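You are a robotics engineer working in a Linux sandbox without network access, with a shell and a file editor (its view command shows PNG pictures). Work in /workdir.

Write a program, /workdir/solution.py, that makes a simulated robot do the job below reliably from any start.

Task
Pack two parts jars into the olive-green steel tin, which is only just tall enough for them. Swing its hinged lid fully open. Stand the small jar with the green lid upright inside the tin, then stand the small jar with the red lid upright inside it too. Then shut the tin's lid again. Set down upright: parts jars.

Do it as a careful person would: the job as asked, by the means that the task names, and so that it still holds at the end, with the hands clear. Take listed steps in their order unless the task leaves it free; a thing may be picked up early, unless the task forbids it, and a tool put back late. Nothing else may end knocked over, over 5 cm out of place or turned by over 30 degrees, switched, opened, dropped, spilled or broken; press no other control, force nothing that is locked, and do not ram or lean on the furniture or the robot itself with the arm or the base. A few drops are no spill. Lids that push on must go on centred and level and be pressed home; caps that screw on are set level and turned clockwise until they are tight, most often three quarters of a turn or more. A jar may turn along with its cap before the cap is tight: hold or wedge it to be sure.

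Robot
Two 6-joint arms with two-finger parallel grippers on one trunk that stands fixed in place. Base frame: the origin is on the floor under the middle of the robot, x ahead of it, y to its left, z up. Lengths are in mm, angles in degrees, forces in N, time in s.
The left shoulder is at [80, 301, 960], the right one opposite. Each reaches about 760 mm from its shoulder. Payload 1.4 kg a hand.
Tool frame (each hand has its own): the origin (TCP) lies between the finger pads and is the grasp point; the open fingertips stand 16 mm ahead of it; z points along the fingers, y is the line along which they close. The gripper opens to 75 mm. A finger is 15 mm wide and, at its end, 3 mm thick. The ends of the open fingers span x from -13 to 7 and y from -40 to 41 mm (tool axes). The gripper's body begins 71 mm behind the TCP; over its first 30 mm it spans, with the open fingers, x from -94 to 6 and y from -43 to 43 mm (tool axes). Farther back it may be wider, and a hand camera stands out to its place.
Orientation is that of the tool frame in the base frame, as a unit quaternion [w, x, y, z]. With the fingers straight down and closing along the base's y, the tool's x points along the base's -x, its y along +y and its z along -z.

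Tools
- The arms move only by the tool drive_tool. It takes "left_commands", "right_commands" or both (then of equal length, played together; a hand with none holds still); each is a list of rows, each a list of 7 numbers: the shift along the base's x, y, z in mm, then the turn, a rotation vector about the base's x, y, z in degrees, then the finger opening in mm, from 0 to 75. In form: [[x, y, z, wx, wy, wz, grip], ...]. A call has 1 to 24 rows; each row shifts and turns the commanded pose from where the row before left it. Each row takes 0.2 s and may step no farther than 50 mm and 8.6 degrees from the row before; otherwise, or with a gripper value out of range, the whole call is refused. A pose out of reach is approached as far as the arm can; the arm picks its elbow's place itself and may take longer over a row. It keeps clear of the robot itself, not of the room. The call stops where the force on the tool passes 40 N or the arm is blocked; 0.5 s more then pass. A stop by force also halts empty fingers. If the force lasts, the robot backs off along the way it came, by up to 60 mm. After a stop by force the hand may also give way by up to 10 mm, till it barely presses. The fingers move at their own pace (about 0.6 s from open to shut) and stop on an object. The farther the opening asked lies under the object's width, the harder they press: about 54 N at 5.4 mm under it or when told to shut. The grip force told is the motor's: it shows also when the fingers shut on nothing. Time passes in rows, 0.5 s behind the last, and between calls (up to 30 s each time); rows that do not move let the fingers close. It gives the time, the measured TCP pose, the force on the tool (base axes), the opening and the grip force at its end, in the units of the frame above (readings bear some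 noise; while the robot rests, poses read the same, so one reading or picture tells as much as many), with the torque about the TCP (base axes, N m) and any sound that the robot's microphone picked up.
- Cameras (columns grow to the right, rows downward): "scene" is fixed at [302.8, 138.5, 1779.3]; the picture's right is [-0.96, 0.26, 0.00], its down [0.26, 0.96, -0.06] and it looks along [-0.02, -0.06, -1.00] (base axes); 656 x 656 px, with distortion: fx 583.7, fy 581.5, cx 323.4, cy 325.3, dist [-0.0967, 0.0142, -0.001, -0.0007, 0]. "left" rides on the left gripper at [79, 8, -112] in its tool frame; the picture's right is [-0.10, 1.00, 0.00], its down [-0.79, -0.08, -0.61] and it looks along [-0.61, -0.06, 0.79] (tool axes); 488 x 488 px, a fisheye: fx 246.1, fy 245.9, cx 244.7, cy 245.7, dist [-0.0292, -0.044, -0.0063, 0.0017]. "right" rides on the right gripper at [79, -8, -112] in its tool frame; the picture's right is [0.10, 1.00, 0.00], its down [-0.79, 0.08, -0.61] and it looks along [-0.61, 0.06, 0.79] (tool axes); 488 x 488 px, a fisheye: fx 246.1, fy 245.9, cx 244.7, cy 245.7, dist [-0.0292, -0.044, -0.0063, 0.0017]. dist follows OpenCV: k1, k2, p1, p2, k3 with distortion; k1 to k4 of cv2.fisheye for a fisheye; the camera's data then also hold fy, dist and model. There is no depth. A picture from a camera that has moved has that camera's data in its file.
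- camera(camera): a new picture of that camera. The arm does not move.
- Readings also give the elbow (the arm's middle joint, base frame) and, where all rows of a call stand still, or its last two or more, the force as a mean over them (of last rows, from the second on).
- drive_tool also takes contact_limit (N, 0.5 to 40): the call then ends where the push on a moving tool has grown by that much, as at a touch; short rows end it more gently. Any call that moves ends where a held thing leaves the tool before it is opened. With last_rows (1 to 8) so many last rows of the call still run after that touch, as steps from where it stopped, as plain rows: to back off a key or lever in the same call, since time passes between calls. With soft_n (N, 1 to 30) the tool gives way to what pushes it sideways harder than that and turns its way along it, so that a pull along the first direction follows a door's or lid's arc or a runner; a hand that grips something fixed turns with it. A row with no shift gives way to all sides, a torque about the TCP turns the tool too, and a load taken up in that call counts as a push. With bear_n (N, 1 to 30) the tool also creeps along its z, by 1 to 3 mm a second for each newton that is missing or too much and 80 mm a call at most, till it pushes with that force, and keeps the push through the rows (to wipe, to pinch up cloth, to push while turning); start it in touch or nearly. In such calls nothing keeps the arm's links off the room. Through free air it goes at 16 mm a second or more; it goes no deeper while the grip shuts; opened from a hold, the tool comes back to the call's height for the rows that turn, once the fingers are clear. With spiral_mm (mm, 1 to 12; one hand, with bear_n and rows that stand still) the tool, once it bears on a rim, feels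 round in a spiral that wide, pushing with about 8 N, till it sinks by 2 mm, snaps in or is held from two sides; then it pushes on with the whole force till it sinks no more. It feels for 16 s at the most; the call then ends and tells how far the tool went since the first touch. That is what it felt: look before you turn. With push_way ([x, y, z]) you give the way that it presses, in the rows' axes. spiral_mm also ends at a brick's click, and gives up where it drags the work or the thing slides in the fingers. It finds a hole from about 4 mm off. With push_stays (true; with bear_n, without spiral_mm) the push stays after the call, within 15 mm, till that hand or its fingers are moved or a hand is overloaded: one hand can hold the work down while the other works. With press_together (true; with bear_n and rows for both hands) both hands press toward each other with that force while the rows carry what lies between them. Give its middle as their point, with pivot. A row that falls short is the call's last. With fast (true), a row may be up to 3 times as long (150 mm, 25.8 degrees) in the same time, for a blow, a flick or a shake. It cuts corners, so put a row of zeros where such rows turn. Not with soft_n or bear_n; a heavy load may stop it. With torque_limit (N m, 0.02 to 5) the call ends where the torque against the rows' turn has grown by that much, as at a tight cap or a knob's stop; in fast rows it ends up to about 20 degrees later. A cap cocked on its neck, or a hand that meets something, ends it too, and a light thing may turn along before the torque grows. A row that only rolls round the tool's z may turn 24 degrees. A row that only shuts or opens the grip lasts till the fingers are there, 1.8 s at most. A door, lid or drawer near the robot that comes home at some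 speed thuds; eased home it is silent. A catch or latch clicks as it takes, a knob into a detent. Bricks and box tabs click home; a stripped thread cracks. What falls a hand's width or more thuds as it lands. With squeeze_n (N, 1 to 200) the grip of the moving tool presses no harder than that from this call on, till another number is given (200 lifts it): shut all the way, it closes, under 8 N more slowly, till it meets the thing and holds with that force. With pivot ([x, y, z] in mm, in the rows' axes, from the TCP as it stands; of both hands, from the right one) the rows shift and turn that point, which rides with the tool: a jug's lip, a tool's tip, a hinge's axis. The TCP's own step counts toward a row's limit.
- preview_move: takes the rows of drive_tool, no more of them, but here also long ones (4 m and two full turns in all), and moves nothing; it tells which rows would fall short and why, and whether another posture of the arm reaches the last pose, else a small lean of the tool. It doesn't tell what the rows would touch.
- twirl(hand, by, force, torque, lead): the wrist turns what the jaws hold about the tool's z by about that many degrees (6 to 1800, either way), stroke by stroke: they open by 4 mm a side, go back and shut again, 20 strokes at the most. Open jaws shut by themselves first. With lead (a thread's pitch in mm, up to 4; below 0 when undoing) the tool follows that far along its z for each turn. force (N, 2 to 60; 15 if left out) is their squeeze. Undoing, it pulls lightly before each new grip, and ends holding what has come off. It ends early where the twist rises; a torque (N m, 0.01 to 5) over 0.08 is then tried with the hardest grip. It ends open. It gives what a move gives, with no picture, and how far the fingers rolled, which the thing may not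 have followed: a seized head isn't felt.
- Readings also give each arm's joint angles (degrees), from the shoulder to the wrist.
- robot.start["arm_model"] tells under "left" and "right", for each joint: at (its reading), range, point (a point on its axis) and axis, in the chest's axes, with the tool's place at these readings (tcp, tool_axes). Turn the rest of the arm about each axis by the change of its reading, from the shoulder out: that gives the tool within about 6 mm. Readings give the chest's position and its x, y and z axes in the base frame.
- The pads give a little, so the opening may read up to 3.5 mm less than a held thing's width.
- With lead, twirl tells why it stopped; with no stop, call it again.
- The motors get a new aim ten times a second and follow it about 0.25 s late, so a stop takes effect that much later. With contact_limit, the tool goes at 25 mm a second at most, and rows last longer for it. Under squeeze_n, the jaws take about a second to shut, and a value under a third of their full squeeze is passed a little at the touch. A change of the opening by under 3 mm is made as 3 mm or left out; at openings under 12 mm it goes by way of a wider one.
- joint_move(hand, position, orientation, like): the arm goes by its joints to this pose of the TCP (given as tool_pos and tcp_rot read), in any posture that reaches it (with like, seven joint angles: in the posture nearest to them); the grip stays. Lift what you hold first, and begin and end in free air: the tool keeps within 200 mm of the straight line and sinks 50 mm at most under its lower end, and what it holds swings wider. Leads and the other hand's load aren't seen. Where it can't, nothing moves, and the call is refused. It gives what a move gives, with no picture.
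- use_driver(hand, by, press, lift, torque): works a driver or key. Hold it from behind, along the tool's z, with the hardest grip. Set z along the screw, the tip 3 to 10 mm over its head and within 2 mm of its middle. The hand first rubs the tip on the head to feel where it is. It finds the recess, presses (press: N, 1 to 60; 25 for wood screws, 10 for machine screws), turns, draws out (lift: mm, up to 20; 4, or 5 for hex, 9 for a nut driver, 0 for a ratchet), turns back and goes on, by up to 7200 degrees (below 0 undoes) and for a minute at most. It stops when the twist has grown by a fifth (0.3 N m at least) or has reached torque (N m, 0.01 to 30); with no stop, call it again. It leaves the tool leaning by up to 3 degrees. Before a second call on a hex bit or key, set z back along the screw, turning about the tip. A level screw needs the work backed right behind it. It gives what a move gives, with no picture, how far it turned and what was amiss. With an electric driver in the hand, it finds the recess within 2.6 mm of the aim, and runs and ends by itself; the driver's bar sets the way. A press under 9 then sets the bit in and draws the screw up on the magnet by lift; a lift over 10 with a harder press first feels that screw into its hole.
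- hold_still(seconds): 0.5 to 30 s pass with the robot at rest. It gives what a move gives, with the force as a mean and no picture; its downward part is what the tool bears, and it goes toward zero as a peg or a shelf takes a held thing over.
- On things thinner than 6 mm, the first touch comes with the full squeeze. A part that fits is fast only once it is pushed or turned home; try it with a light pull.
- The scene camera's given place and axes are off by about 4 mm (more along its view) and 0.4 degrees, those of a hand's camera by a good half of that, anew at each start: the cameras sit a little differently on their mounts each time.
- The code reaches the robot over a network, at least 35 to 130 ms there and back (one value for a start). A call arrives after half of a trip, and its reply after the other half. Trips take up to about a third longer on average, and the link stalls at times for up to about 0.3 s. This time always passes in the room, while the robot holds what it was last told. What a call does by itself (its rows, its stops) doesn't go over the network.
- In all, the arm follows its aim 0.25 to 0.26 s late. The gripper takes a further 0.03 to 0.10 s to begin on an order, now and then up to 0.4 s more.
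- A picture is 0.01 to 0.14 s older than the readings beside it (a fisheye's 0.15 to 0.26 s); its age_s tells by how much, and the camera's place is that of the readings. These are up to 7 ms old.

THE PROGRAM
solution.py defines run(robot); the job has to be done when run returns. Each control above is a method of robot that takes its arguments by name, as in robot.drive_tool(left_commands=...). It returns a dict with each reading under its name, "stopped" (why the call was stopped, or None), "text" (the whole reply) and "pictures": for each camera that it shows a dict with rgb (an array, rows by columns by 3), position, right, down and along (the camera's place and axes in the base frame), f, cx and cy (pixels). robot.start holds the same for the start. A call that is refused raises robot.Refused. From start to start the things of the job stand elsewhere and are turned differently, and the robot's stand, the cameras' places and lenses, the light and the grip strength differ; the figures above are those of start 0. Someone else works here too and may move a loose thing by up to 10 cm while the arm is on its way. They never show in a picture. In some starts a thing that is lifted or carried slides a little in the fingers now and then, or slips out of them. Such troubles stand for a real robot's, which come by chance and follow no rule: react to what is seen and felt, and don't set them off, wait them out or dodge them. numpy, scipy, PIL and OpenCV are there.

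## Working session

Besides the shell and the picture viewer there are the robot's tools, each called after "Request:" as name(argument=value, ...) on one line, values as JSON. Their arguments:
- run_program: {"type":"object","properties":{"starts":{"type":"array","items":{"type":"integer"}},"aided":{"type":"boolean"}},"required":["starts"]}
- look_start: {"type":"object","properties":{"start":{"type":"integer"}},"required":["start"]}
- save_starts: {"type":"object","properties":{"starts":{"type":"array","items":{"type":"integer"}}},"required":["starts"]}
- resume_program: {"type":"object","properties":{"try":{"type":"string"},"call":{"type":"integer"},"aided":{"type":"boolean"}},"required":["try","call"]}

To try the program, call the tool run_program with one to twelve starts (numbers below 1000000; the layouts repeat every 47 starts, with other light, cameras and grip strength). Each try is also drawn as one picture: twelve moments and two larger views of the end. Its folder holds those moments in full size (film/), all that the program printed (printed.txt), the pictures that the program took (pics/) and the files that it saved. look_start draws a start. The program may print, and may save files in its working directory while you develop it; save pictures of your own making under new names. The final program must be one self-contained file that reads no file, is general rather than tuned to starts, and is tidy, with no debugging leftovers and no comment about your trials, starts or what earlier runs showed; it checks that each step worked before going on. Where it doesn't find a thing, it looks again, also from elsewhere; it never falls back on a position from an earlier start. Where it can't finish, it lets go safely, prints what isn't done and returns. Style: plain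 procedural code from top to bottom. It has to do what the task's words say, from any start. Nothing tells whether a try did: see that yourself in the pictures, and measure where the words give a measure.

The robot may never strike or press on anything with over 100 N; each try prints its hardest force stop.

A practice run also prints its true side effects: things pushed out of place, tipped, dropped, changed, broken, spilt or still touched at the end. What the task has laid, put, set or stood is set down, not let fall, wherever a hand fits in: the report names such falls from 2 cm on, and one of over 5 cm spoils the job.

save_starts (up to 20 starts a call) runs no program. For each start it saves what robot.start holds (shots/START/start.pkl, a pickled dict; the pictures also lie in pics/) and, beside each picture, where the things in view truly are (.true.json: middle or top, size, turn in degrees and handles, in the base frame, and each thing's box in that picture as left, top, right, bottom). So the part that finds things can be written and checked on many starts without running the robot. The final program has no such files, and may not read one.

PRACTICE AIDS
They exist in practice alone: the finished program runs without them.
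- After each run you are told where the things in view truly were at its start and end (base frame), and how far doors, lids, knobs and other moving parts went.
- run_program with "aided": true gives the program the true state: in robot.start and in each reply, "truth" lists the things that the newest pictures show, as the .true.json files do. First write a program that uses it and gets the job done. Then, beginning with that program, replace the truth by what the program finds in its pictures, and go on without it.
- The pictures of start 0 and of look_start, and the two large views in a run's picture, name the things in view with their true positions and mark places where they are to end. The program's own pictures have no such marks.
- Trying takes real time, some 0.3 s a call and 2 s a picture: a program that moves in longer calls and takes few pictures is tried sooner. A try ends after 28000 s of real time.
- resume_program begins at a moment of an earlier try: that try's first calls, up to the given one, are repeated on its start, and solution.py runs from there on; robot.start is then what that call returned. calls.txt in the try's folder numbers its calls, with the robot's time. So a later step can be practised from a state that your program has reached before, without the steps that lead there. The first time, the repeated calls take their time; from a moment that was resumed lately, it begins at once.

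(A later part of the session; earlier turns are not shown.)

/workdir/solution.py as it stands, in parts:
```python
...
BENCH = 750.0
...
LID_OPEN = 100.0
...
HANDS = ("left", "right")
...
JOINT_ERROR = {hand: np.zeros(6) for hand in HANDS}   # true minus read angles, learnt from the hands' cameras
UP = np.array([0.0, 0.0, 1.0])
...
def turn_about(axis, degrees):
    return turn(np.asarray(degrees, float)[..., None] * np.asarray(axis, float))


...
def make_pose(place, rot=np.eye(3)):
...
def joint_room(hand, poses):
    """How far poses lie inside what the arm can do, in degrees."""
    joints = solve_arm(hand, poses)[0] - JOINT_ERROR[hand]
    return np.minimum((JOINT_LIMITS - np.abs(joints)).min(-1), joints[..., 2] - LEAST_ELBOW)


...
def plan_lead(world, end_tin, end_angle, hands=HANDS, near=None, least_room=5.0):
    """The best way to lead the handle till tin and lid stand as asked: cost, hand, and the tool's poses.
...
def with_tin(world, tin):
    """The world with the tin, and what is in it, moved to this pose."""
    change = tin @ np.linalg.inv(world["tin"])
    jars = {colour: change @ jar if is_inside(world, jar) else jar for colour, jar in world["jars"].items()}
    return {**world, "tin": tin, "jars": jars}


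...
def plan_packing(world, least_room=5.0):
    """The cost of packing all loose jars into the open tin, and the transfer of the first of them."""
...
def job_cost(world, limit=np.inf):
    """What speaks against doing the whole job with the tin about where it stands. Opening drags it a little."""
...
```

```bash
cd /workdir && cut -c1-230 runs/041_start560596/log.txt | sed -n 1,130p; sed -n 285,345p src/c_planning.py
```

```text
   0.0 travel left 1.00 75.49 75.49 79.75 [[ 285. 59. 1014.] [ 344. 256. 1021.] [ 274. 426. 1018.] [ 260. 440. 1017.]]
   5.0 travel right 1.00 79.94 79.75 79.75 [[ 294. -270. 1011.] [ 294. -353. 1014.] [ 265. -432. 1017.] [ 260. -440. 1017.]]
   8.2 SNAP 1 scene call 3
   8.2 survey () ([ 598.4 -147.2] 168.80 0.96) {green:[ 651.3 -284.7 808. ] red:[410.9 -44.5 808. ] blue:[ 742.9 -347.9 808. ]} ()
   8.2 tin place 3.07
   8.2 travel right 1.00 79.69 47.48 50.88 [[ 278. -438. 1016.] [ 458. -354. 975.] [ 566. -144. 901.] [ 570. -116. 891.]]
  15.3 SNAP 2 right call 6
  15.3 locate_tin 0.91 0.98 [ -4.6 -18.6 -9.5] [-3.2 4.2 1.6] 0.46
  15.3 calibrate right [ 0.3 -0.6 -0.5 -2. 0.5 2.5]
  19.7 SNAP 3 right call 10
  19.7 locate_tin 0.89 0.89 [ 2.4 -2.2 0.3] [-0.6 0.1 -0.5] 0.55
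  27.0 pinch True 5.90 [1.5 0.1 0.6]
  35.0 SNAP 4 right call 18
  35.0 locate_tin 0.97 0.78 [ 1.4 -4.2 1.8] [ 0.3 -0. 1.7] 86.71
  40.0 led True 5.90 [ 2. 1.6 -2. ]
  44.4 SNAP 5 right call 23
  44.4 locate_tin 0.99 0.93 [ 2.1 -4.3 -4.1] [-0.5 0.1 -0.6] 98.02
  44.4 travel right 1.00 38.86 38.86 79.75 [[ 582. -310. 910.] [ 556. -412. 961.] [ 297. -444. 1007.] [ 260. -440. 1017.]]
  50.1 SNAP 6 scene call 25
  50.1 survey () ([ 596.8 -155.8] 168.87 99.45) {green:[ 651.4 -284.6 808. ] red:[410.8 -44.6 808. ] blue:[ 742.8 -347.8 808. ]} ()
  50.1 NOTE transfer green right 3.14 put_on_bench -40.00
  50.1 travel right 1.00 79.76 38.78 38.78 [[ 285. -441. 1017.] [ 479. -401. 965.] [ 622. -328. 866.] [ 632. -318. 851.]]
  56.5 SNAP 7 right call 28
  56.5 locate_jar green 1.00 1.00 [22.5 5.3 8. ] [ 0.7 1.4 -0. ]
  64.3 SNAP 8 right call 35
  64.3 locate_jar green 1.00 1.00 [ 4. -2.5 1.7] [0.5 1.1 0. ]
  75.3 grip True 44.10 30.70 [-11.8 1.3 0.4]
  77.9 SNAP 9 right call 45
  77.9 locate_jar green 1.00 1.00 [-9.1 4. -1.1] [1.7 0.1 0.2]
  77.9 release 0.89
  77.9 travel right 1.00 23.66 23.66 31.99 [[ 665. -278. 831.] [ 651. -282. 839.] [ 634. -285. 847.] [ 632. -285. 848.]]
  94.6 lowered False 44.10 [2. 1.8 8.4] (-5.70 0.90 4.40)
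  96.6 travel right 1.00 30.46 28.83 79.75 [[ 622. -309. 902.] [ 487. -380. 1070.] [ 447. -348. 1118.] [ 380. -356. 1091.]]
 101.5 SNAP 10 scene call 61
 101.5 survey () ([ 597.5 -155.6] 169.52 97.67) {red:[410.8 -44.6 808. ] blue:[ 742.9 -347.9 808. ]} ()
 101.5 release inf
 102.8 SNAP 11 right call 63
 102.8 locate_jar green 1.00 1.00 [-0.7 -0.4 -3.2] [ 0.5 -0.2 0. ]
 102.8 release 1.50
 102.8 travel right 1.00 79.72 33.34 33.34 [[ 464. -357. 1065.] [ 563. -338. 1015.] [ 591. -349. 958.] [ 633. -284. 851.]]
 114.1 lowered False 43.90 [-0.2 -0.2 10.3] (-0.20 -1.40 6.10)
 115.8 travel right 1.00 34.08 32.47 79.75 [[ 598. -332. 948.] [ 503. -369. 1068.] [ 433. -355. 1059.] [ 379. -356. 1090.]]
 120.8 SNAP 12 scene call 71
 120.8 survey () ([ 597.6 -155.8] 169.58 97.53) {red:[410.8 -44.6 808. ] blue:[ 742.9 -347.8 808. ]} ()
 120.8 release inf
 122.1 SNAP 13 right call 73
 122.1 locate_jar green 1.00 1.00 [ 0.1 -0.2 -0.3] [ 0.4 -0.1 0. ]
 122.1 release 1.44
 122.1 travel right 1.00 79.72 33.38 33.38 [[ 463. -359. 1063.] [ 562. -338. 1015.] [ 591. -349. 958.] [ 632. -284. 852.]]
 134.2 lowered False 43.90 [0.8 0.3 9.9] (-2.80 0.00 5.00)
 136.0 travel right 1.00 34.22 25.88 79.75 [[ 610. -317. 957.] [ 523. -368. 1077.] [ 405. -345. 1106.] [ 380. -359. 1088.]]
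 141.1 SNAP 14 scene call 82
 141.1 survey () ([ 597.6 -155.5] 169.52 97.75) {red:[410.9 -44.6 808. ] blue:[ 742.9 -347.9 808. ]} ()
 142.3 SNAP 15 right call 84
 142.3 locate_jar green 1.00 1.00 [-0.2 0.2 -0.3] [ 0.6 -0.2 0. ]
 142.3 release 1.41
 142.3 travel right 1.00 79.69 33.50 33.62 [[ 464. -361. 1064.] [ 563. -339. 1015.] [ 591. -349. 958.] [ 633. -284. 852.]]
 159.2 lowered False 43.90 [ 2.7 -0.4 9.7] (-2.00 0.40 3.90)
 161.0 travel right 1.00 33.74 30.14 79.75 [[ 620. -315. 923.] [ 478. -377. 1042.] [ 400. -351. 1115.] [ 382. -363. 1087.]]
 166.1 SNAP 16 scene call 98
 166.1 survey () ([ 597.5 -155.4] 169.35 97.69) {red:[410.8 -44.5 808. ] blue:[ 742.9 -347.9 808. ]} ()
 167.3 SNAP 17 right call 100
 167.3 locate_jar green 1.00 1.00 [ 0.1 -0.2 0. ] [ 0.7 -0.3 0. ]
 167.3 release 1.36
 167.3 travel right 1.00 79.75 33.35 33.47 [[ 468. -365. 1064.] [ 564. -340. 1014.] [ 592. -350. 958.] [ 633. -284. 852.]]
 179.6 lowered False 43.90 [ 2.3 -0.9 9.8] (-7.90 2.30 4.90)
 181.3 travel right 1.00 34.80 30.52 79.75 [[ 614. -317. 928.] [ 480. -380. 1039.] [ 407. -343. 1117.] [ 381. -365. 1084.]]
 186.3 SNAP 18 scene call 109
 186.3 survey () ([ 597.4 -155.6] 169.52 97.57) {red:[410.8 -44.5 808. ] blue:[ 742.9 -347.8 808. ]} ()
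 187.5 SNAP 19 right call 111
 187.5 locate_jar green 1.00 1.00 [-0.3 -0.3 -0.4] [ 0. 0.5 -0. ]
 187.5 release 1.28
 187.5 travel right 1.00 79.76 33.00 33.13 [[ 464. -363. 1072.] [ 566. -339. 1014.] [ 583. -359. 976.] [ 633. -284. 852.]]
 199.9 lowered False 43.90 [ 2.7 1.7 10.2] (-5.30 0.60 4.40)
 201.7 travel right 1.00 32.48 29.49 79.75 [[ 621. -314. 922.] [ 479. -378. 1041.] [ 401. -353. 1114.] [ 383. -365. 1086.]]
 206.6 SNAP 20 scene call 120
 206.6 survey () ([ 597.5 -155.7] 169.50 97.52) {red:[410.8 -44.6 808. ] blue:[ 742.9 -347.9 808. ]} ()
 208.0 SNAP 21 right call 122
 208.0 locate_jar green 1.00 1.00 [-0.1 -0.2 -0.8] [-0.1 0.5 -0. ]
 208.0 release 1.24
 208.0 travel right 1.00 79.72 32.58 32.67 [[ 469. -369. 1062.] [ 564. -340. 1014.] [ 592. -350. 958.] [ 633. -283. 853.]]
 219.4 lowered False 43.90 [ 2.1 -0.8 9.2] (-7.20 0.80 4.00)
 221.3 travel right 1.00 35.14 31.62 79.75 [[ 609. -324. 936.] [ 476. -350. 1042.] [ 435. -351. 1110.] [ 383. -364. 1087.]]
 226.2 SNAP 22 scene call 130
 226.2 survey () ([ 597.6 -155.7] 169.46 97.59) {red:[410.8 -44.6 808. ] blue:[ 742.9 -347.9 808. ]} ()
 227.4 SNAP 23 right call 132
 227.4 locate_jar green 1.00 1.00 [-0. 0.2 0. ] [-0.1 0.2 -0. ]
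 227.4 release 1.23
 227.4 travel right 1.00 79.72 32.80 32.89 [[ 468. -368. 1064.] [ 564. -341. 1015.] [ 592. -350. 959.] [ 633. -284. 853.]]
 239.6 lowered False 43.90 [ 3. -0.3 9.4] (-3.50 -0.40 4.80)
 241.4 travel right 1.00 34.38 31.41 79.75 [[ 610. -323. 935.] [ 477. -349. 1042.] [ 436. -352. 1110.] [ 384. -364. 1088.]]
 246.3 SNAP 24 scene call 141
 246.3 survey () ([ 597.4 -155.4] 169.38 97.68) {red:[410.8 -44.5 808. ] blue:[ 742.9 -347.9 808. ]} ()
 247.6 SNAP 25 right call 143
 247.6 locate_jar green 1.00 1.00 [ 0. 0.1 -0. ] [-0. 0.1 -0. ]
 247.6 release 1.22
 247.6 travel right 1.00 79.74 33.07 33.16 [[ 470. -367. 1065.] [ 565. -340. 1015.] [ 592. -349. 958.] [ 633. -284. 853.]]
 258.9 lowered False 43.90 [1.4 0.5 9.2] (-6.60 1.90 5.30)
 260.7 travel right 1.00 33.66 27.76 79.75 [[ 618. -307. 908.] [ 484. -375. 1033.] [ 387. -349. 1139.] [ 384. -363. 1088.]]
 265.9 SNAP 26 scene call 151
 265.9 survey () ([ 597.6 -155.6] 169.46 97.64) {red:[410.8 -44.6 808. ] blue:[ 742.9 -347.9 808. ]} ()
 267.1 SNAP 27 right call 153
 267.1 locate_jar green 1.00 1.00 [-0.1 -0.1 0. ] [-0.2 0.2 -0. ]
 267.1 release 1.21
 267.1 travel right 1.00 79.72 32.96 33.05 [[ 468. -366. 1062.] [ 564. -339. 1014.] [ 592. -349. 958.] [ 633. -284. 853.]]
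 284.1 lowered False 43.90 [1.7 0.1 9.2] (-7.20 1.80 4.60)
 285.9 travel right 1.00 33.61 33.61 79.75 [[ 600. -328. 922.] [ 527. -360. 1040.] [ 418. -364. 1065.] [ 385. -364. 1089.]]
 290.6 SNAP 28 scene call 167
 290.6 survey () ([ 597.4 -155.6] 169.49 97.59) {red:[410.8 -44.6 808. ] blue:[ 742.9 -347.9 808. ]} ()
 292.0 SNAP 29 right call 169
 292.0 locate_jar green 1.00 1.00 [ 0. -0.2 0.1] [-0. -0.1 0. ]
 292.0 release 1.22
 292.0 travel right 1.00 79.73 32.91 33.01 [[ 470. -367. 1064.] [ 564. -340. 1015.] [ 592. -350. 958.] [ 633. -283. 853.]]
 303.4 lowered False 43.90 [ 1.8 -0.3 9.4] (-5.20 1.00 4.10)
 305.1 travel right 1.00 34.44 34.44 79.75 [[ 599. -328. 922.] [ 526. -360. 1040.] [ 418. -364. 1065.] [ 384. -363. 1089.]]
 309.9 SNAP 30 scene call 177
 309.9 survey () ([ 597.5 -155.7] 169.55 97.52) {red:[410.8 -44.6 808. ] blue:[ 742.9 -347.8 808. ]} ()
 311.1 SNAP 31 right call 179
 311.1 locate_jar green 1.00 1.00 [0.2 0.1 0. ] [-0.1 0.4 -0. ]
 311.1 release 1.19
 311.1 travel right 1.00 79.76 33.23 33.33 [[ 470. -367. 1065.] [ 564. -340. 1015.] [ 592. -349. 958.] [ 633. -284. 853.]]
 322.7 lowered False 43.90 [3. 0.8 9.4] (-0.10 -0.50 4.30)
 324.5 travel right 1.00 32.32 32.32 79.75 [[ 602. -326. 921.] [ 528. -360. 1041.] [ 419. -364. 1066.] [ 385. -364. 1090.]]
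 329.3 SNAP 32 scene call 187
 329.3 survey () ([ 597.6 -155.6] 169.51 97.57) {red:[410.8 -44.5 808. ] blue:[ 742.9 -347.9 808. ]} ()
 330.6 SNAP 33 right call 189
 330.6 locate_jar green 1.00 1.00 [-0.1 0.3 -0.1] [-0.1 0.3 -0. ]
 330.6 release 1.18
 330.6 travel right 1.00 79.74 33.51 33.60 [[ 470. -367. 1065.] [ 565. -340. 1015.] [ 592. -350. 958.] [ 633. -284. 853.]]
 345.5 lowered False 43.90 [2.9 0.1 9.3] (-4.70 1.30 3.70)
    awkward = (GRIP_TILTS[:, None] - 15) / 60 if is_upright(jar) else 2 * grips[..., 2, 1]
    for hand in HANDS:
        picks = pick_cost(world, colour, hand, grips, least_room) + awkward ** 2
        for hold in np.argsort(picks.min(1)):
            if picks[hold].min() >= best[0] or not len(slots):
                break
            releases = slots[:, None] @ SPINS @ holds[hold]
            costs = place_cost(world, colour, hand, releases, least_room) + slot_costs[:, None] + picks[hold].min()
            if costs.min() < best[0]:
                slot, spin = np.unravel_index(costs.argmin(), costs.shape)
                best = (costs.min(), hand, grips[hold, picks[hold].argmin()], slots[slot], releases[slot, spin])
    return best


def with_tin(world, tin):
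    """The world with the tin, and what is in it, moved to this pose."""
    change = tin @ np.linalg.inv(world["tin"])
    jars = {colour: change @ jar if is_inside(world, jar) else jar for colour, jar in world["jars"].items()}
    return {**world, "tin": tin, "jars": jars}


def with_jar(world, colour, jar):
    return {**world, "jars": {**world["jars"], colour: jar}}


def loose_jars(world):
    return [colour for colour in ("green", "red") if colour not in world["packed"]]


def plan_packing(world, least_room=5.0):
    """The cost of packing all loose jars into the open tin, and the transfer of the first of them."""
    world = world if world["angle"] > 85 else {**world, "angle": LID_OPEN - 3.0}
    colour, *later = loose_jars(world)
    best = (np.inf, None)
    for sides in ([(-1,), (1,)] if later else [(-1, 1)]):
        transfer = plan_transfer(world, colour, *slots_in(world, colour, sides), least_room)
        cost = transfer[0]
        if later and cost < best[0]:
            after = with_jar(world, colour, transfer[3])
            cost += min(plan_transfer(after, later[0], *slots_in(after, later[0]), least_room)[0], NO_WAY)
        if cost < best[0]:
            best = (cost, transfer)
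    return best


def plan_relay(world, colour):
    """The cost and the transfer of a jar to a spot on the bench from which it can be packed, or where it stands."""
    best = (np.inf, None)
    for place in world["bare"]:
        transfer = plan_transfer(world, colour, *spots_on_bench(world, colour, [place]), 2.5)
        if transfer[0] < best[0]:
            later = plan_packing(with_jar(world, colour, transfer[3]))[0]
            later = later if is_upright(world["jars"][colour]) else min(later, NO_WAY) / 3
            best = min(best, (transfer[0] + later, transfer), key=lambda plan: plan[0])
    return best


def plan_turning(world, colour):
    """The same for a fallen jar that first has to be laid elsewhere, so that it can be stood up from there."""
    best = (np.inf, None)
    for place in world["bare"]:
```

```bash
cd /workdir && python3 - <<'E'
import glob,re,numpy as np
zs=[];fz=[];first=[];gr=[]
for f in sorted(glob.glob('runs/0[23]*/log.txt')+glob.glob('runs/04*/log.txt')):
    if '560596' in f: continue
    prev=None
    for l in open(f):
        w=l.split()
        if len(w)<2: continue
        if w[1]=='lowered':
            v=re.findall(r'\[([^\]]*)\]',l)[0].split(); zs.append((float(v[2]),w[2],f[5:22]))
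        if w[1]=='grip':
            v=re.findall(r'\[([^\]]*)\]',l)[0].split(); gr.append((np.linalg.norm(np.array(v,float)),w[2],f[5:22]))
        if w[1]=='NOTE' and w[2]=='transfer': prev=w
        if w[1]=='locate_jar' and prev:
            v=re.findall(r'\[([^\]]*)\]',l)
            if v: first.append((*map(float,v[0].split()),float(prev[-1]),float(prev[5]),prev[6]=='put_on_bench'))
            prev=None
z=np.array([a for a,b,c in zs if b=='True']);print(len(z),np.percentile(z,[0,5,25,50,75,95,100]),[x for x in zs if x[1]!='True'])
g=np.array([a for a,b,c in gr]);print('grip miss',np.percentile(g,[50,90,95,99,100]),[x for x in gr if x[0]>4])
F=np.array(first);np.set_printoptions(precision=1,suppress=True)
print(len(F));print('first sight xy',np.percentile(np.hypot(F[:,0],F[:,1]),[50,75,90,95,100]),'z',np.percentile(F[:,2],[0,5,25,50,75,95,100]))
print('tilts',np.unique(F[:,3].round(),return_counts=True)); print('costs',np.percentile(F[:,4],[50,75,90,95,100]),'relays',F[:,5].sum())
E
grep -h "tin place" runs/0[34]*/log.txt | awk '{print $4}' | sort -n | tr '\n' ' '; python3 dev/brief.py runs/041_start763167
```

```text
133 [-4.   -3.4  -2.   -1.3  -0.2   1.34  2.8 ] [(38.6, 'False', '023_start70785/lo'), (39.7, 'False', '024_start70785/lo'), (79.1, 'False', '024_start910172/l'), (14.4, 'False', '027_start209540/l')]
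grip miss [ 1.72336879 19.17166331 20.94049779 22.20028147 22.61614468] [(np.float64(22.01385927092294), 'False', '021_start165489/l'), (np.float64(19.5816240388789), 'False', '021_start165489/l'), (np.float64(21.307510412997573), 'False', '021_start165489/l'), (np.float64(20.7889393668845), 'False', '021_start165489/l'), (np.float64(20.60606706773517), 'False', '021_start165489/l'), (np.float64(21.38293712285569), 'False', '021_start165489/l'), (np.float64(21.646477773531657), 'False', '021_start165489/l'), (np.float64(19.800252523642218), 'False', '021_start165489/l'), (np.float64(19.464326343338985), 'False', '021_start165489/l'), (np.float64(21.08221999695478), 'False', '021_start165489/l'), (np.float64(18.853381659532594), 'False', '021_start165489/l'), (np.float64(22.504444005573657), 'False', '021_start165489/l'), (np.float64(21.871213958077405), 'False', '021_start165489/l'), (np.float64(17.321085416335777), 'False', '021_start165489/l'), (np.float64(18.75366630821824), 'False', '021_start165489/l'), (np.float64(19.304144632694815), 'False', '021_start165489/l'), (np.float64(19.252532300972774), 'False', '021_start165489/l'), (np.float64(19.25123372669918), 'False', '021_start165489/l'), (np.float64(20.957337617168836), 'False', '021_start165489/l'), (np.float64(16.869795493721906), 'False', '021_start165489/l'), (np.float64(22.616144675872587), 'False', '021_start165489/l'), (np.float64(5.006995106848018), 'True', '028_start408216/l'), (np.float64(4.1340053217188775), 'True', '028_start711790/l'), (np.float64(5.441507144165116), 'True', '030_start32/log.t'), (np.float64(4.211887937730538), 'True', '040_start249126/l'), (np.float64(7.022819946431776), 'False', '041_start763167/l')]
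168
first sight xy [ 6.6  9.4 14.  17.5 35.3] z [-10.9  -4.5  -1.7  -0.5   1.1   4.4  14.8]
tilts (array([-15., -10.,  -5.,  -0.,   5.,  10.,  15.,  20.,  25.,  30.,  35.,
        40.,  45.,  50.,  55.,  60.]), array([ 2,  1,  3,  2,  2,  1, 29, 17, 13, 18, 23, 10, 33,  5,  6,  3]))
costs [0.5 1.  2.2 2.6 5.5] relays 2.0
0.74 0.74 0.87 0.87 0.88 0.90 0.97 1.02 1.23 1.29 1.31 1.32 1.47 1.55 1.56 1.56 1.64 1.66 1.68 1.70 1.79 1.79 1.79 1.80 1.81 1.87 1.88 1.90 1.99 2.18 2.35 2.36 2.58 2.58 2.64 3.07 3.15 3.32 3.63 3.73 3.99 4.25 4.42 4.61 4.81 041_start763167 . S pin@31 led@44 . S [NOTE transfer green right 2.31 stand_in_tin 55.00] jar?0.72@66.7 [NOTE settle missed 6.11] [NOTE joint_move] gri!!73.7@76 . S [NOTE transfer green right 3.07 stand_in_tin 55.00] jar?0.54@98.8 . S [NOTE transfer green right 3.95 stand_in_tin 55.00] jar?0.57@123.1 . S [NOTE transfer green right 4.84 stand_in_tin 55.00] jar?0.61@146.8 . S [NOTE transfer green right 5.45 stand_in_tin 60.00] gri42.8@186 tin?0.89/0.26@194.0 low42.8@206 . S [NOTE transfer red left 0.18 stand_in_tin 35.00] gri44.3@247 low44.3@260 . S pin@288 led@300 [HEARD heard: thud] . S END 309.5 cpu 13.37
```

```bash
cd /workdir && cat > /tmp/p1.py <<'E'
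exec(open('/workdir/solution.py').read())
LOG=lambda *a:None
def W(x,y,yaw,angle):
    J=lambda x,y:make_pose([x,y,808.])
    return {"tin":make_pose([x,y,BENCH],turn_about(UP,yaw)),"angle":angle,"jars":{"green":J(651.3,-284.7),"red":J(410.9,-44.5),"blue":J(742.9,-347.9)},"packed":[],"bare":[np.array([598.4,-147.2]),np.array([651.3,-284.7]),np.array([410.9,-44.5])]}
for h in HANDS: JOINT_ERROR[h]=np.zeros(6)
w=W(598.4,-147.2,168.8,0.96)
print('job',job_cost(w))
for drag,yaw in((0,0),(9,4),(9,-4),(9,0),(15,0)):
    n=with_tin(w,w['tin']@make_pose([0,drag,0],turn_about(UP,yaw)))
    for a in (96,98.7,100):
        c,t=plan_packing({**n,'angle':a})
        print(drag,yaw,a,round(plan_lead(n,n['tin'],LID_OPEN)[0],2),round(c,2),t and (t[1],round(t[0],2),np.degrees(np.arcsin(-t[2][2,0])).round(),joint_room(t[1],t[2]).round(1)))
JOINT_ERROR['right']=np.array([0.3,-0.6,-0.5,-2.,0.5,2.5])
for a in (96,98.7,100):
    c,t=plan_packing(W(596.8,-155.8,168.87,a));print(a,c)
print(LID_OPEN)
E
python3 /tmp/p1.py
```

```text
job 3.072162167964171
0 0 96 0.38 2.22 ('right', np.float64(2.04), np.float64(55.0), np.float64(12.7))
0 0 98.7 0.38 2.29 ('right', np.float64(2.11), np.float64(55.0), np.float64(12.7))
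0 0 100 0.38 2.68 ('right', np.float64(2.49), np.float64(60.0), np.float64(18.1))
9 4 96 0.42 2.91 ('right', np.float64(2.73), np.float64(60.0), np.float64(18.1))
9 4 98.7 0.42 inf None
9 4 100 0.42 inf None
9 -4 96 0.34 2.87 ('right', np.float64(2.68), np.float64(60.0), np.float64(18.1))
9 -4 98.7 0.34 2.94 ('right', np.float64(2.76), np.float64(60.0), np.float64(18.1))
9 -4 100 0.34 inf None
9 0 96 0.38 2.97 ('right', np.float64(2.79), np.float64(60.0), np.float64(18.1))
9 0 98.7 0.38 inf None
9 0 100 0.38 inf None
15 0 96 0.37 inf None
15 0 98.7 0.37 inf None
15 0 100 0.37 inf None
96 2.9581674110640805
98.7 inf
100 inf
100.0
```

```bash
cd /workdir && grep -v "travel" runs/041_start763167/log.txt | cut -c1-200 | sed -n 1,62p; cat dev/sh.py; grep -n "def locate_jar" -A45 src/b_vision.py
```

```text
   8.8 SNAP 1 scene call 3
   8.8 survey () ([509.9 -41. ] 177.16 1.00) {green:[ 685.9 -104.5 808. ] red:[444.6 136.9 808. ] blue:[ 778.6 -168.2 808. ]} ()
   8.8 tin place 2.64
  16.3 SNAP 2 right call 6
  16.3 locate_tin 0.93 0.86 [14.9 19.8 2.9] [ 2.4 -2. -0.2] 0.54
  16.3 calibrate right [-0.2 -0.2 0.6 2.1 -0.6 -0.7]
  19.4 SNAP 3 right call 9
  19.4 locate_tin 0.97 0.85 [ 0.4 -0.5 -0.5] [ 0.2 -0.3 -0.2] 0.56
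  31.5 pinch True 5.90 [ 0.6 -0.5 -1. ]
  40.0 SNAP 4 right call 22
  40.0 locate_tin 0.97 0.77 [-1. -6.4 1.7] [-1.4 -0.6 -0.7] 86.71
  44.8 led True 5.90 [-2.2 0.3 -0.6]
  49.1 SNAP 5 right call 27
  49.1 locate_tin 0.95 0.91 [-1.9 -3. -0.1] [-0.2 0.1 -0.2] 100.06
  54.3 SNAP 6 scene call 29
  54.3 survey () ([510.1 -46.2] 176.62 100.89) {green:[ 685.9 -104.5 808. ] red:[444.6 136.9 808. ] blue:[ 778.6 -168.2 808. ]} ()
  54.3 NOTE transfer green right 2.31 stand_in_tin 55.00
  62.7 SNAP 7 right call 33
  62.7 locate_jar green 1.00 1.00 [1.5 7. 5.4] [-0.3 -0.6 -0. ]
  66.7 SNAP 8 right call 37
  66.7 locate_jar green 0.72 1.00 [1.1 1.5 0. ] [-0.3 -0.9 0. ]
  75.2 NOTE settle missed 6.11
  75.2 NOTE joint_move
  76.0 grip False 73.70 0.10 [ 3.2 -0.8 6.2]
  86.8 SNAP 9 scene call 50
  86.8 survey () ([509.6 -45.2] 176.26 99.87) {green:[ 685.8 -104.5 808. ] red:[444.6 136.9 808. ] blue:[ 778.6 -168.2 808. ]} ()
  86.8 NOTE transfer green right 3.07 stand_in_tin 55.00
  94.8 SNAP 10 right call 54
  94.8 locate_jar green 1.00 1.00 [1.7 7.5 5.4] [ 0. -1. -0.]
  98.8 SNAP 11 right call 58
  98.8 locate_jar green 0.54 1.00 [1.1 0.3 2. ] [ 0.2 -0.4 -0. ]
 108.3 SNAP 12 scene call 62
 108.3 survey () ([509.5 -45.2] 176.25 99.86) {green:[ 685.9 -104.5 808. ] red:[444.6 136.9 808. ] blue:[ 778.6 -168.2 808. ]} ()
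 108.3 NOTE transfer green right 3.95 stand_in_tin 55.00
 116.2 SNAP 13 right call 66
 116.2 locate_jar green 1.00 1.00 [0.9 6.6 5.6] [-0.4 -0.6 -0. ]
 123.1 SNAP 14 right call 73
 123.1 locate_jar green 0.57 1.00 [2.3 0.9 1.8] [ 0.6 -0.3 -0. ]
 132.0 SNAP 15 scene call 77
 132.0 survey () ([509.5 -45.2] 176.27 99.87) {green:[ 685.9 -104.5 808. ] red:[444.6 136.9 808. ] blue:[ 778.6 -168.2 808. ]} ()
 132.0 NOTE transfer green right 4.84 stand_in_tin 55.00
 139.7 SNAP 16 right call 81
 139.7 locate_jar green 1.00 1.00 [ 5.5 11.3 4.4] [-0.4 -1.3 -0. ]
 146.8 SNAP 17 right call 88
 146.8 locate_jar green 0.61 1.00 [-2.8 -3.3 2.8] [-0. -1. 0.]
 156.5 SNAP 18 scene call 92
 156.5 survey () ([509.5 -45.2] 176.28 99.87) {green:[ 685.9 -104.5 808. ] red:[444.6 136.9 808. ] blue:[ 778.6 -168.2 808. ]} ()
 156.5 NOTE transfer green right 5.45 stand_in_tin 60.00
 164.1 SNAP 19 right call 96
 164.1 locate_jar green 1.00 1.00 [-0.9 4.4 6. ] [-0.2 -0.5 0. ]
 170.8 SNAP 20 right call 103
 170.8 locate_jar green 0.96 1.00 [ 5. 7.3 -0.1] [-0. -1. -0.]
 186.2 grip True 42.80 32.90 [-0.5 0.3 -1.1]
 194.0 SNAP 21 right call 119
 194.0 locate_jar green 0.80 1.00 [-0.3 0.3 -0.4] [-0.6 1.7 0. ]
 194.0 locate_tin 0.89 0.26 [2.9 1.4 4.5] [ 0.4 0. -0. ] 99.77
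 194.0 calibrate right [-0.2 0. 0.7 2. -0.7 -0.7]
 194.0 release 1.16
 206.0 lowered True 42.80 [2.2 2.7 1.3] (-2.30 -1.10 2.90)
 211.6 SNAP 22 right call 132
 211.6 locate_jar green 1.00 1.00 [1.6 1.1 1.7] [-0.3 -0.6 -0. ]
 218.7 SNAP 23 scene call 135
# sh.py RUN SIZE n n n ... : raw snaps side by side
import sys,pickle,cv2,numpy as np
run=sys.argv[1];sz=int(sys.argv[2]);ims=[]
for n in sys.argv[3:]:
    d=pickle.load(open(f'/workdir/runs/{run}/snap{int(n):03d}.pkl','rb'));i=cv2.resize(np.asarray(d['pic']['rgb']),(sz,sz),interpolation=cv2.INTER_AREA if sz<488 else cv2.INTER_CUBIC)
    cv2.putText(i,f"{n} {d['cam']}",(2,14),0,0.5,(255,255,0),1);ims.append(i)
c=min(len(ims),max(1,1500//sz))
while len(ims)%c: ims.append(ims[0]*0)
cv2.imwrite('/workdir/pics/a.png',np.vstack([np.hstack(ims[i:i+c]) for i in range(0,len(ims),c)])[...,::-1])
377:def locate_jar(view, colour, jar, span, slack=(15, 15, 10, 2, 2, 8), axes=np.eye(3), outline=jar_outline):
378-    """A jar's pose as a hand's camera shows it near the expected one, or None."""
379-    guesses = [jar]
380-    for height in (0, -8, 8):
381-        guesses.append(search_bench(view, colour, cap_outline, shifted(jar, height * UP), span, (0,))[1])
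382-    fits = [fit_outline(view, colour, outline, guess, 0.0, [*slack, 0], axes=axes) for guess in guesses]
383-    pose, _, matched, seen = max(fits, key=lambda fit: fit[2] - 0.002 * length((fit[0] - jar)[:3, 3]))
384-    LOG('locate_jar', colour, matched, seen, (pose - jar)[:3, 3], turn_vector(pose[:3, :3] @ jar[:3, :3].T))
385-    return pose if matched > 0.66 and seen > 0.4 else None
```

```bash
cd /workdir && python3 dev/sh.py 041_start763167 480 7 8 11 14 17 20 && sed -n 1,140p src/b_vision.py
```

```text
# ---------------------------------------------------------------- pictures

def project(view, points):
    """Pixel places of base-frame points; points behind the camera land far outside the picture."""
    local = (points - view["position"]) @ view["axes"]
    k = view["dist"]
    if view["model"] == "fisheye":
        off_axis = np.hypot(local[..., 0], local[..., 1]) + 1e-9
        angle = np.arctan2(off_axis, local[..., 2])
        a2 = np.minimum(angle, 1.25) ** 2
        scale = angle * (1 + a2 * (k[0] + a2 * (k[1] + a2 * (k[2] + a2 * k[3])))) / off_axis
        u, v = local[..., 0] * scale, local[..., 1] * scale
    else:
        depth = np.maximum(local[..., 2], 1.0)
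        x, y = local[..., 0] / depth, local[..., 1] / depth
        r2 = np.minimum(x * x + y * y, 1.5)
        scale = 1 + r2 * (k[0] + r2 * (k[1] + r2 * k[4]))
        u = x * scale + 2 * k[2] * x * y + k[3] * (r2 + 2 * x * x)
        v = y * scale + k[2] * (r2 + 2 * y * y) + 2 * k[3] * x * y
    return np.clip(np.stack([view["f"] * u + view["cx"], view["fy"] * v + view["cy"]], -1), -5000, 5000)


def sample(image, pixels):
    flat = pixels.reshape(-1, 2).astype(np.float32)
    padded = np.zeros((-(-max(len(flat), 1) // 1000) * 1000, 2), np.float32)
    padded[:len(flat)] = flat
    values = cv2.remap(image, padded.reshape(-1, 1000, 2), None, cv2.INTER_LINEAR, borderMode=cv2.BORDER_CONSTANT)
    return values.reshape(-1)[:len(flat)].reshape(pixels.shape[:-1])


def masked(view, centres, radii):
    """The view with the parts that these balls cover marked as unseen."""
    seen = view["seen"].copy()
    distances = length(centres - view["position"])
    for pixel, distance, radius in zip(project(view, centres), distances, radii):
        if distance > radius + 25:
            size = view["f"] * radius / distance * 1.15 + 5
            cv2.circle(seen, (int(pixel[0]), int(pixel[1])), int(size), 0.0, -1)
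    return {**view, "seen": seen}


def make_view(picture, correction=np.eye(4)):
    """A picture with its camera, its colour maps, and a mask of what can be seen in it."""
    view = {key: picture[key] for key in ("f", "cx", "cy")}
    view["fy"] = picture.get("fy", picture["f"])
    view["model"] = picture.get("model", "radial")
    view["dist"] = np.append(np.asarray(picture.get("dist", []), float), np.zeros(5))
    view["position"] = apply(correction, [picture["position"]])[0]
    left, _, right = np.linalg.svd(np.array([picture["right"], picture["down"], picture["along"]], float).T)
    view["axes"] = correction[:3, :3] @ left @ right
    rgb = cv2.GaussianBlur(np.asarray(picture["rgb"], np.float32), (0, 0), 0.8)
    rows, columns = np.indices(rgb.shape[:2])
    view["seen"] = np.ones(rgb.shape[:2], np.float32)
    if view["model"] == "fisheye":
        view["seen"][np.hypot(columns - view["cx"], rows - view["cy"]) > 0.48 * rgb.shape[0]] = 0.0

    view["blown out"] = cv2.morphologyEx((rgb.min(2) > 246).astype(np.float32), cv2.MORPH_OPEN, np.ones((9, 9)))

    # Most of the room is grey, which gives the white balance.
    total = rgb.sum(2) + 1.0
    usable = (view["seen"] > 0) & (total > 60) & (rgb.max(2) < 245)
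    shares = (rgb / total[..., None])[usable]
    shares = shares[shares[:, 1] < np.quantile(shares[:, 1], 0.2) + 0.014]
    rgb = rgb / (3 * np.median(shares, 0)).astype(np.float32)
    red, green, blue = rgb[..., 0], rgb[..., 1], rgb[..., 2]
    view["light"] = rgb.sum(2) + 25.0
    view["green"] = np.maximum(np.minimum(green - red - 1.5 * np.maximum(red - blue, 0), 2 * (green - blue)), 0)
    view["red"] = np.maximum(red - np.maximum(green, blue) - np.maximum(green - blue, 0), 0)
    view["blue"] = np.maximum(blue - np.maximum(red, green), 0)
    vivid = np.maximum((green - red) / view["light"] - 0.09, (red - blue) / view["light"] - 0.15)
    view["olive"] = np.maximum(2 * green - red - blue, 0) * np.clip(1 - vivid / 0.04, 0, 1)
    view["olive share"] = np.minimum(view["olive"] / view["light"] / 0.07, 1.0).astype(np.float32)
    view["white"] = rgb.min(2)
    for colour in ("green", "red", "blue", "white"):
        view[colour + " share"] = np.log1p(view[colour] / 12).astype(np.float32) / 2
    return view


def ray_meets_box(eye, points, box, half):
    start, way = into(box, eye), (points - eye) @ box[:3, :3] + 1e-9
    near, far = (-half - start) / way, (half - start) / way
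    enter, leave = np.minimum(near, far).max(-1), np.maximum(near, far).min(-1)
    return (enter < leave) & (leave > 0), enter


def metal_outline(eye, tin, angle):
    """Both edges of the handle's bar and posts and of the hinge's rod, where they stand before the paint."""
    lid = lid_frame(tin, angle)
    on_bar = [BAR + [x, 0, 0] for x in np.linspace(6 - BAR_HALF, BAR_HALF - 6, 8)]
    on_rod = [ROD + [x, 0, 0] for x in np.linspace(4 - ROD_HALF, ROD_HALF - 4, 16)]
    on_posts = [BAR + [x, 0, z] for x in (-BAR_HALF, BAR_HALF) for z in (-15, -11, -7)]
    centres = apply(lid, on_bar + on_rod + on_posts)
    radii = np.repeat([BAR_RADIUS, ROD_RADIUS, BAR_RADIUS], [len(on_bar), len(on_rod), len(on_posts)])[:, None]
    along = np.array([lid[:3, 0]] * len(on_bar + on_rod) + [lid[:3, 2]] * len(on_posts))
    across = np.cross(along, unit(centres - eye))
    shown = length(across) > 0.4
    parts = []
    for side in (unit(across), -unit(across)):
        edges = centres + radii * side
        backed = np.any([ray_meets_box(eye, edges + 4 * side, *box)[0] for box in tin_boxes(tin, angle)], 0)
        hits = [ray_meets_box(eye, edges, *box) for box in tin_boxes(tin, angle)]
        hidden = np.any([hit & (at < 1 - 2 / length(edges - eye)) for hit, at in hits], 0)
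        parts.append(np.hstack([edges, -side, along, np.ones((len(side), 1))])[shown & backed & ~hidden])
    return np.vstack(parts)


def tin_outline(eye, tin, angle):
    """Points on the tin's outline as seen from the eye: place, outward way, way along, and 1 on the lid."""
    boxes = tin_boxes(tin, angle)
    parts = []
    for index, (box, half) in enumerate(boxes):
        local = into(box, eye)
        for along in range(3):
            a, b = (along + 1) % 3, (along + 2) % 3
            for sign_a in (-1, 1):
                for sign_b in (-1, 1):
                    if (sign_a * local[a] > half[a]) == (sign_b * local[b] > half[b]):
                        continue
                    count = max(1, int(half[along] / 2.5))
                    points = np.zeros((count, 3))
                    points[:, along] = ((np.arange(count) + 0.5) / count * 2 - 1) * max(half[along] - 3, 0)
                    points[:, a], points[:, b] = sign_a * half[a], sign_b * half[b]
                    points = apply(box, points)
                    other, other_half = boxes[1 - index]
                    points = points[~ray_meets_box(eye, points, other, other_half + 0.3)[0]]
                    outward = sign_a * box[:3, a] + sign_b * box[:3, b]
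                    parts.append(np.hstack([points, np.tile([*outward, *box[:3, along], index], (len(points), 1))]))
    parts = np.vstack(parts)
    rod = (lid_frame(tin, angle) @ make_pose(ROD), np.array([ROD_HALF + 2, 4, 4]))
    parts = np.vstack([parts[~ray_meets_box(eye, parts[:, :3], *rod)[0]], metal_outline(eye, tin, angle)])
    return parts[:, :3], parts[:, 3:6], parts[:, 6:9], parts[:, 9]


def jar_outline(eye, jar, _=0.0):
    """The same for a jar, with 0 on its lid and 1 on its white body. A lid's top mirrors when seen at a slant."""
    local = into(jar, eye)
    away = np.hypot(local[0], local[1]) + 1e-9
    elevation = np.degrees(np.arctan2(local[2], away))
    around = np.linspace(0, 2 * np.pi, 60, endpoint=False)
```

View /workdir/pics/a.png

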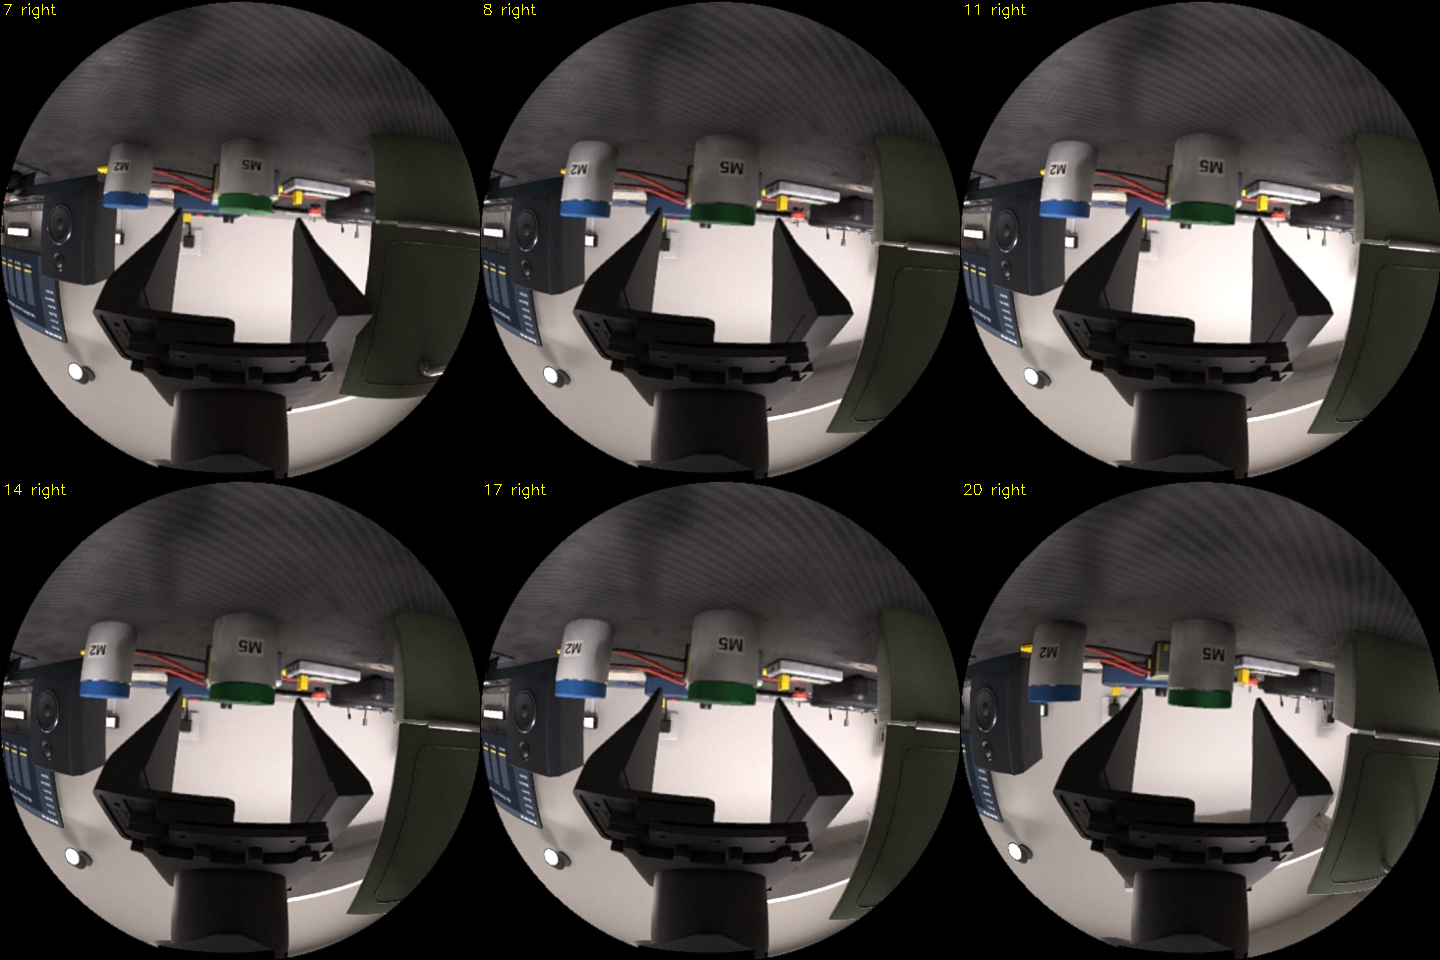

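```bash
cd /workdir && sed -n 135,250p src/b_vision.py; ls dev shots | tr '\n' ' '; cat dev/snap.py
```

```text
def jar_outline(eye, jar, _=0.0):
    """The same for a jar, with 0 on its lid and 1 on its white body. A lid's top mirrors when seen at a slant."""
    local = into(jar, eye)
    away = np.hypot(local[0], local[1]) + 1e-9
    elevation = np.degrees(np.arctan2(local[2], away))
    around = np.linspace(0, 2 * np.pi, 60, endpoint=False)
    sides = np.arctan2(local[1], local[0]) + np.array([-1, 1]) * np.arccos(min(CAP_RADIUS / away, 1.0))
    ring, sides = (np.stack([np.cos(a), np.sin(a), 0 * a], 1) for a in (around, sides))
    near = ring @ local > CAP_RADIUS
    upper = ring[near] if elevation < 4 else ring[~near] if elevation > 24 else []
    lower = ring[near] if local[2] > -JAR_HEIGHT else ring[~near]
    count = 9 * np.cos(np.radians(elevation)) ** 4
    parts = [(*r * CAP_RADIUS, *r + UP, *np.cross(UP, r), 0) for r in upper]
    parts += [(*r * CAP_RADIUS - CAP_HEIGHT * UP, *r / 2 - UP, *np.cross(UP, r), 0) for r in ring[near]]
    parts += [(*r * CAP_RADIUS - z * UP, *r, *UP, 0) for r in sides for z in np.linspace(3, 8, int(count / 2))]
    parts += [(*r * JAR_RADIUS - z * UP, *r, *UP, 1) for r in sides for z in np.linspace(20, 54, int(count * 1.6))]
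    parts += [(*r * JAR_RADIUS - JAR_HEIGHT * UP, *r / 2 - UP, *np.cross(UP, r), 1) for r in lower]
    parts = np.array(parts)
    parts = parts[length(np.cross(parts[:, 6:9], unit(parts[:, :3] - local))) > 0.45]
    rot = jar[:3, :3]
    return apply(jar, parts[:, :3]), parts[:, 3:6] @ rot.T, parts[:, 6:9] @ rot.T, parts[:, 9]


def cap_outline(eye, jar, _=0.0):
    outline = jar_outline(eye, jar)
    return [values[outline[3] == 0] for values in outline]


def body_outline(eye, jar, _=0.0):
    points, outward, along, on_body = jar_outline(eye, jar)
    return [values[on_body == 1] for values in (points, outward, along, 1 - on_body)]


def outline_pixels(view, points, outward, along):
    pixels = project(view, points)
    tangent = unit(project(view, points + along) - pixels)
    normal = np.stack([-tangent[:, 1], tangent[:, 0]], 1)
    normal *= np.sign(((project(view, points + outward) - pixels) * normal).sum(1))[:, None]
    return pixels, normal


def search_bench(view, colour, outline, guess, span, yaws, angles=(0.0,)):
    """The best match of an outline over places around the guess: its score, pose and lid angle."""
    pixel_size = length(guess[:3, 3] - view["position"]) / view["f"]
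    step = max(span / 8, 3.0)
    reach = max(step / pixel_size, 2.5)
    image = cv2.GaussianBlur(view[colour + " share"], (0, 0), reach / 2)
    ticks = np.arange(-span, span + 0.1, step)
    shifts = np.array([(x, y, 0.0) for x in ticks for y in ticks])
    best = (-1.0, guess, angles[0])
    for angle in angles:
        for yaw in yaws:
            pose = make_pose(guess[:3, 3], turn_about(UP, yaw) @ guess[:3, :3])
            points, outward, along, _ = (part[::2] for part in outline(view["position"], pose, angle))
            normal = outline_pixels(view, points, outward, along)[1] * reach
            pixels = project(view, points + shifts[:, None])
            seen = sample(view["seen"], pixels)
            contrast = (sample(image, pixels - normal) - sample(image, pixels + normal)) * seen
            scores = contrast.sum(1) / np.maximum(seen.sum(1), 0.6 * len(points))
            if scores.max() > best[0]:
                best = (scores.max(), shifted(pose, shifts[scores.argmax()]), angle)
    return best


def fit_outline(view, colour, outline, pose, angle, loose, reaches=(12, 9, 6, 4, 3, 3), axes=np.eye(3)):
    """Pull an outline onto the colour's edges.

    loose tells how far the shift (3) and the turn (3) in the given axes, and the lid's angle, may stray from the guess.
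    Returns the pose, the angle, the share of the seen outline that lies on an edge, and the share seen.
    """
    loose = np.maximum(np.asarray(loose, float), 1e-3)
    moved = np.zeros(7)
    matched = seen_share = 0.0
    for reach in reaches:
        points, outward, along, on_lid = outline(view["position"], pose, angle)
        pixels, normal = outline_pixels(view, points, outward, along)
        offsets = np.arange(-reach - 1.5, reach + 1.6, 0.5)
        lines = pixels[:, None] + offsets[:, None] * normal[:, None]
        seen = sample(view["seen"], lines[:, len(offsets) // 2 - 6:len(offsets) // 2 + 7]).min(1) > 0.5
        seen_share = seen.mean()
        if seen.sum() < 12:
            return pose, angle, 0.0, seen_share
        coloured = (on_lid == 0) | (colour == "olive")
        share = np.where(coloured[:, None], sample(view[colour + " share"], lines), sample(view["white share"], lines))
        strength = np.where(coloured[:, None], sample(view[colour], lines), sample(view["white"], lines))
        drop = (share[:, :-6] - share[:, 6:]) * (sample(view["seen"], lines[:, 3:-3]) > 0.5)
        places = offsets[3:-3]
        peak = (drop * (1 - 0.4 * (places / reach) ** 2)).argmax(1)
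        found = seen & (drop[np.arange(len(peak)), peak] > 0.3 * max(np.quantile(drop.max(1)[seen], 0.7), 0.15))
        near_peak = np.abs(places - places[peak][:, None]) <= 2.0
        slope = np.maximum(strength[:, 2:-4] - strength[:, 4:-2], 0) ** 2 * near_peak
        error = (slope * places).sum(1) / (slope.sum(1) + 1e-9)
        found &= slope.sum(1) > 0

        hinge = lid_frame(pose, angle)
        motions = [np.tile(axis, (len(points), 1)) for axis in axes.T]
        motions += [np.cross(np.radians(axis), points - pose[:3, 3]) for axis in axes.T]
        motions += [np.cross(-np.radians(hinge[:3, 0]), points - hinge[:3, 3]) * on_lid[:, None]]
        effect = np.stack([((project(view, points + 0.1 * m) - pixels) * normal).sum(1) * 10 for m in motions], 1)
        change = np.zeros(7)
        for width in (reach, reach / 2, reach / 3, reach / 4):
            weight = found / (1 + ((error - effect @ change) / max(width, 0.7)) ** 2) ** 2 / 4.0
            change = np.linalg.solve((effect.T * weight) @ effect + np.diag(loose ** -2),
                                     (effect.T * weight) @ error - moved / loose ** 2)
        moved += change
        pose = make_pose(pose[:3, 3] + axes @ change[:3], turn(axes @ change[3:6]) @ pose[:3, :3])
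        angle += change[6]
        matched = (found & coloured & (np.abs(error - effect @ change) < 1.5)).sum() / max((seen & coloured).sum(), 12)
    return pose, angle, matched, seen_share



# ---------------------------------------------------------------- finding things

CELL = 2.5
HAND_SIGHT = 660.0          # farther off, things are too small in a hand's camera
dev: aid.py base.py brief.py build.sh cam.py e1.py e2.py e3.py ed.py final.sh grips.py h.png kin.py lint.py log.py m0.png m12.png m18.png m24.png m30.png m36.png m6.png mock.py mont.py pick.py rep.sh scan.py sh.py snap.py summ.py t1.py t10.py t11.py t12.py t13.py t14.py t15.py t16.py t17.py t18.py t19.py t2.py t20.py t21.py t22.py t23.py t24.py t25.py t26.py t27.py t28.py t3.py t30.py t31.py t32.py t33.py t34.py t35.py t36.py t37.py t38.py t39.py t4.py t40.py t41.py t42.py t5.py t6.py t7.py t8.py t9.py vt.py  shots: 0 1 10 11 12 13 14 15 16 17 18 19 2 20 21 22 23 24 25 26 27 28 29 3 30 31 32 33 34 35 36 37 38 39 4 5 6 7 8 9 exec(open('/workdir/dev/vt.py').read())
def LOG(*a): pass
DEV_FIND=False
for _n in ('c_planning','d_motion'): exec(open(f'/workdir/src/{_n}.py').read())
def snap(run,n):
    d=pickle.load(open(f'/workdir/runs/{run}/snap{n:03d}.pkl','rb'))
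    for h in HANDS: JOINT_ERROR[h]=d['err'][h]
    class R:
        Refused=KeyError
        def drive_tool(self,**k): return d["r"]
        def camera(self,camera): return {'pictures':{camera:d['pic']}}
    rig={"robot":R(),"reading":d["r"],"opening":{h:0 for h in HANDS},"trim":{},"aim":{}}
    return look(rig,d['cam']),d,rig
def things(d):
    t=d['truth'];t=t.get('things',t) if isinstance(t,dict) else t
    return t
def save(name,ims,h=None):
    h=h or max(i.shape[0] for i in ims)
    cv2.imwrite(name,np.hstack([cv2.resize(i,(int(i.shape[1]*h/i.shape[0]),h),interpolation=cv2.INTER_AREA) for i in ims])[...,::-1])
```

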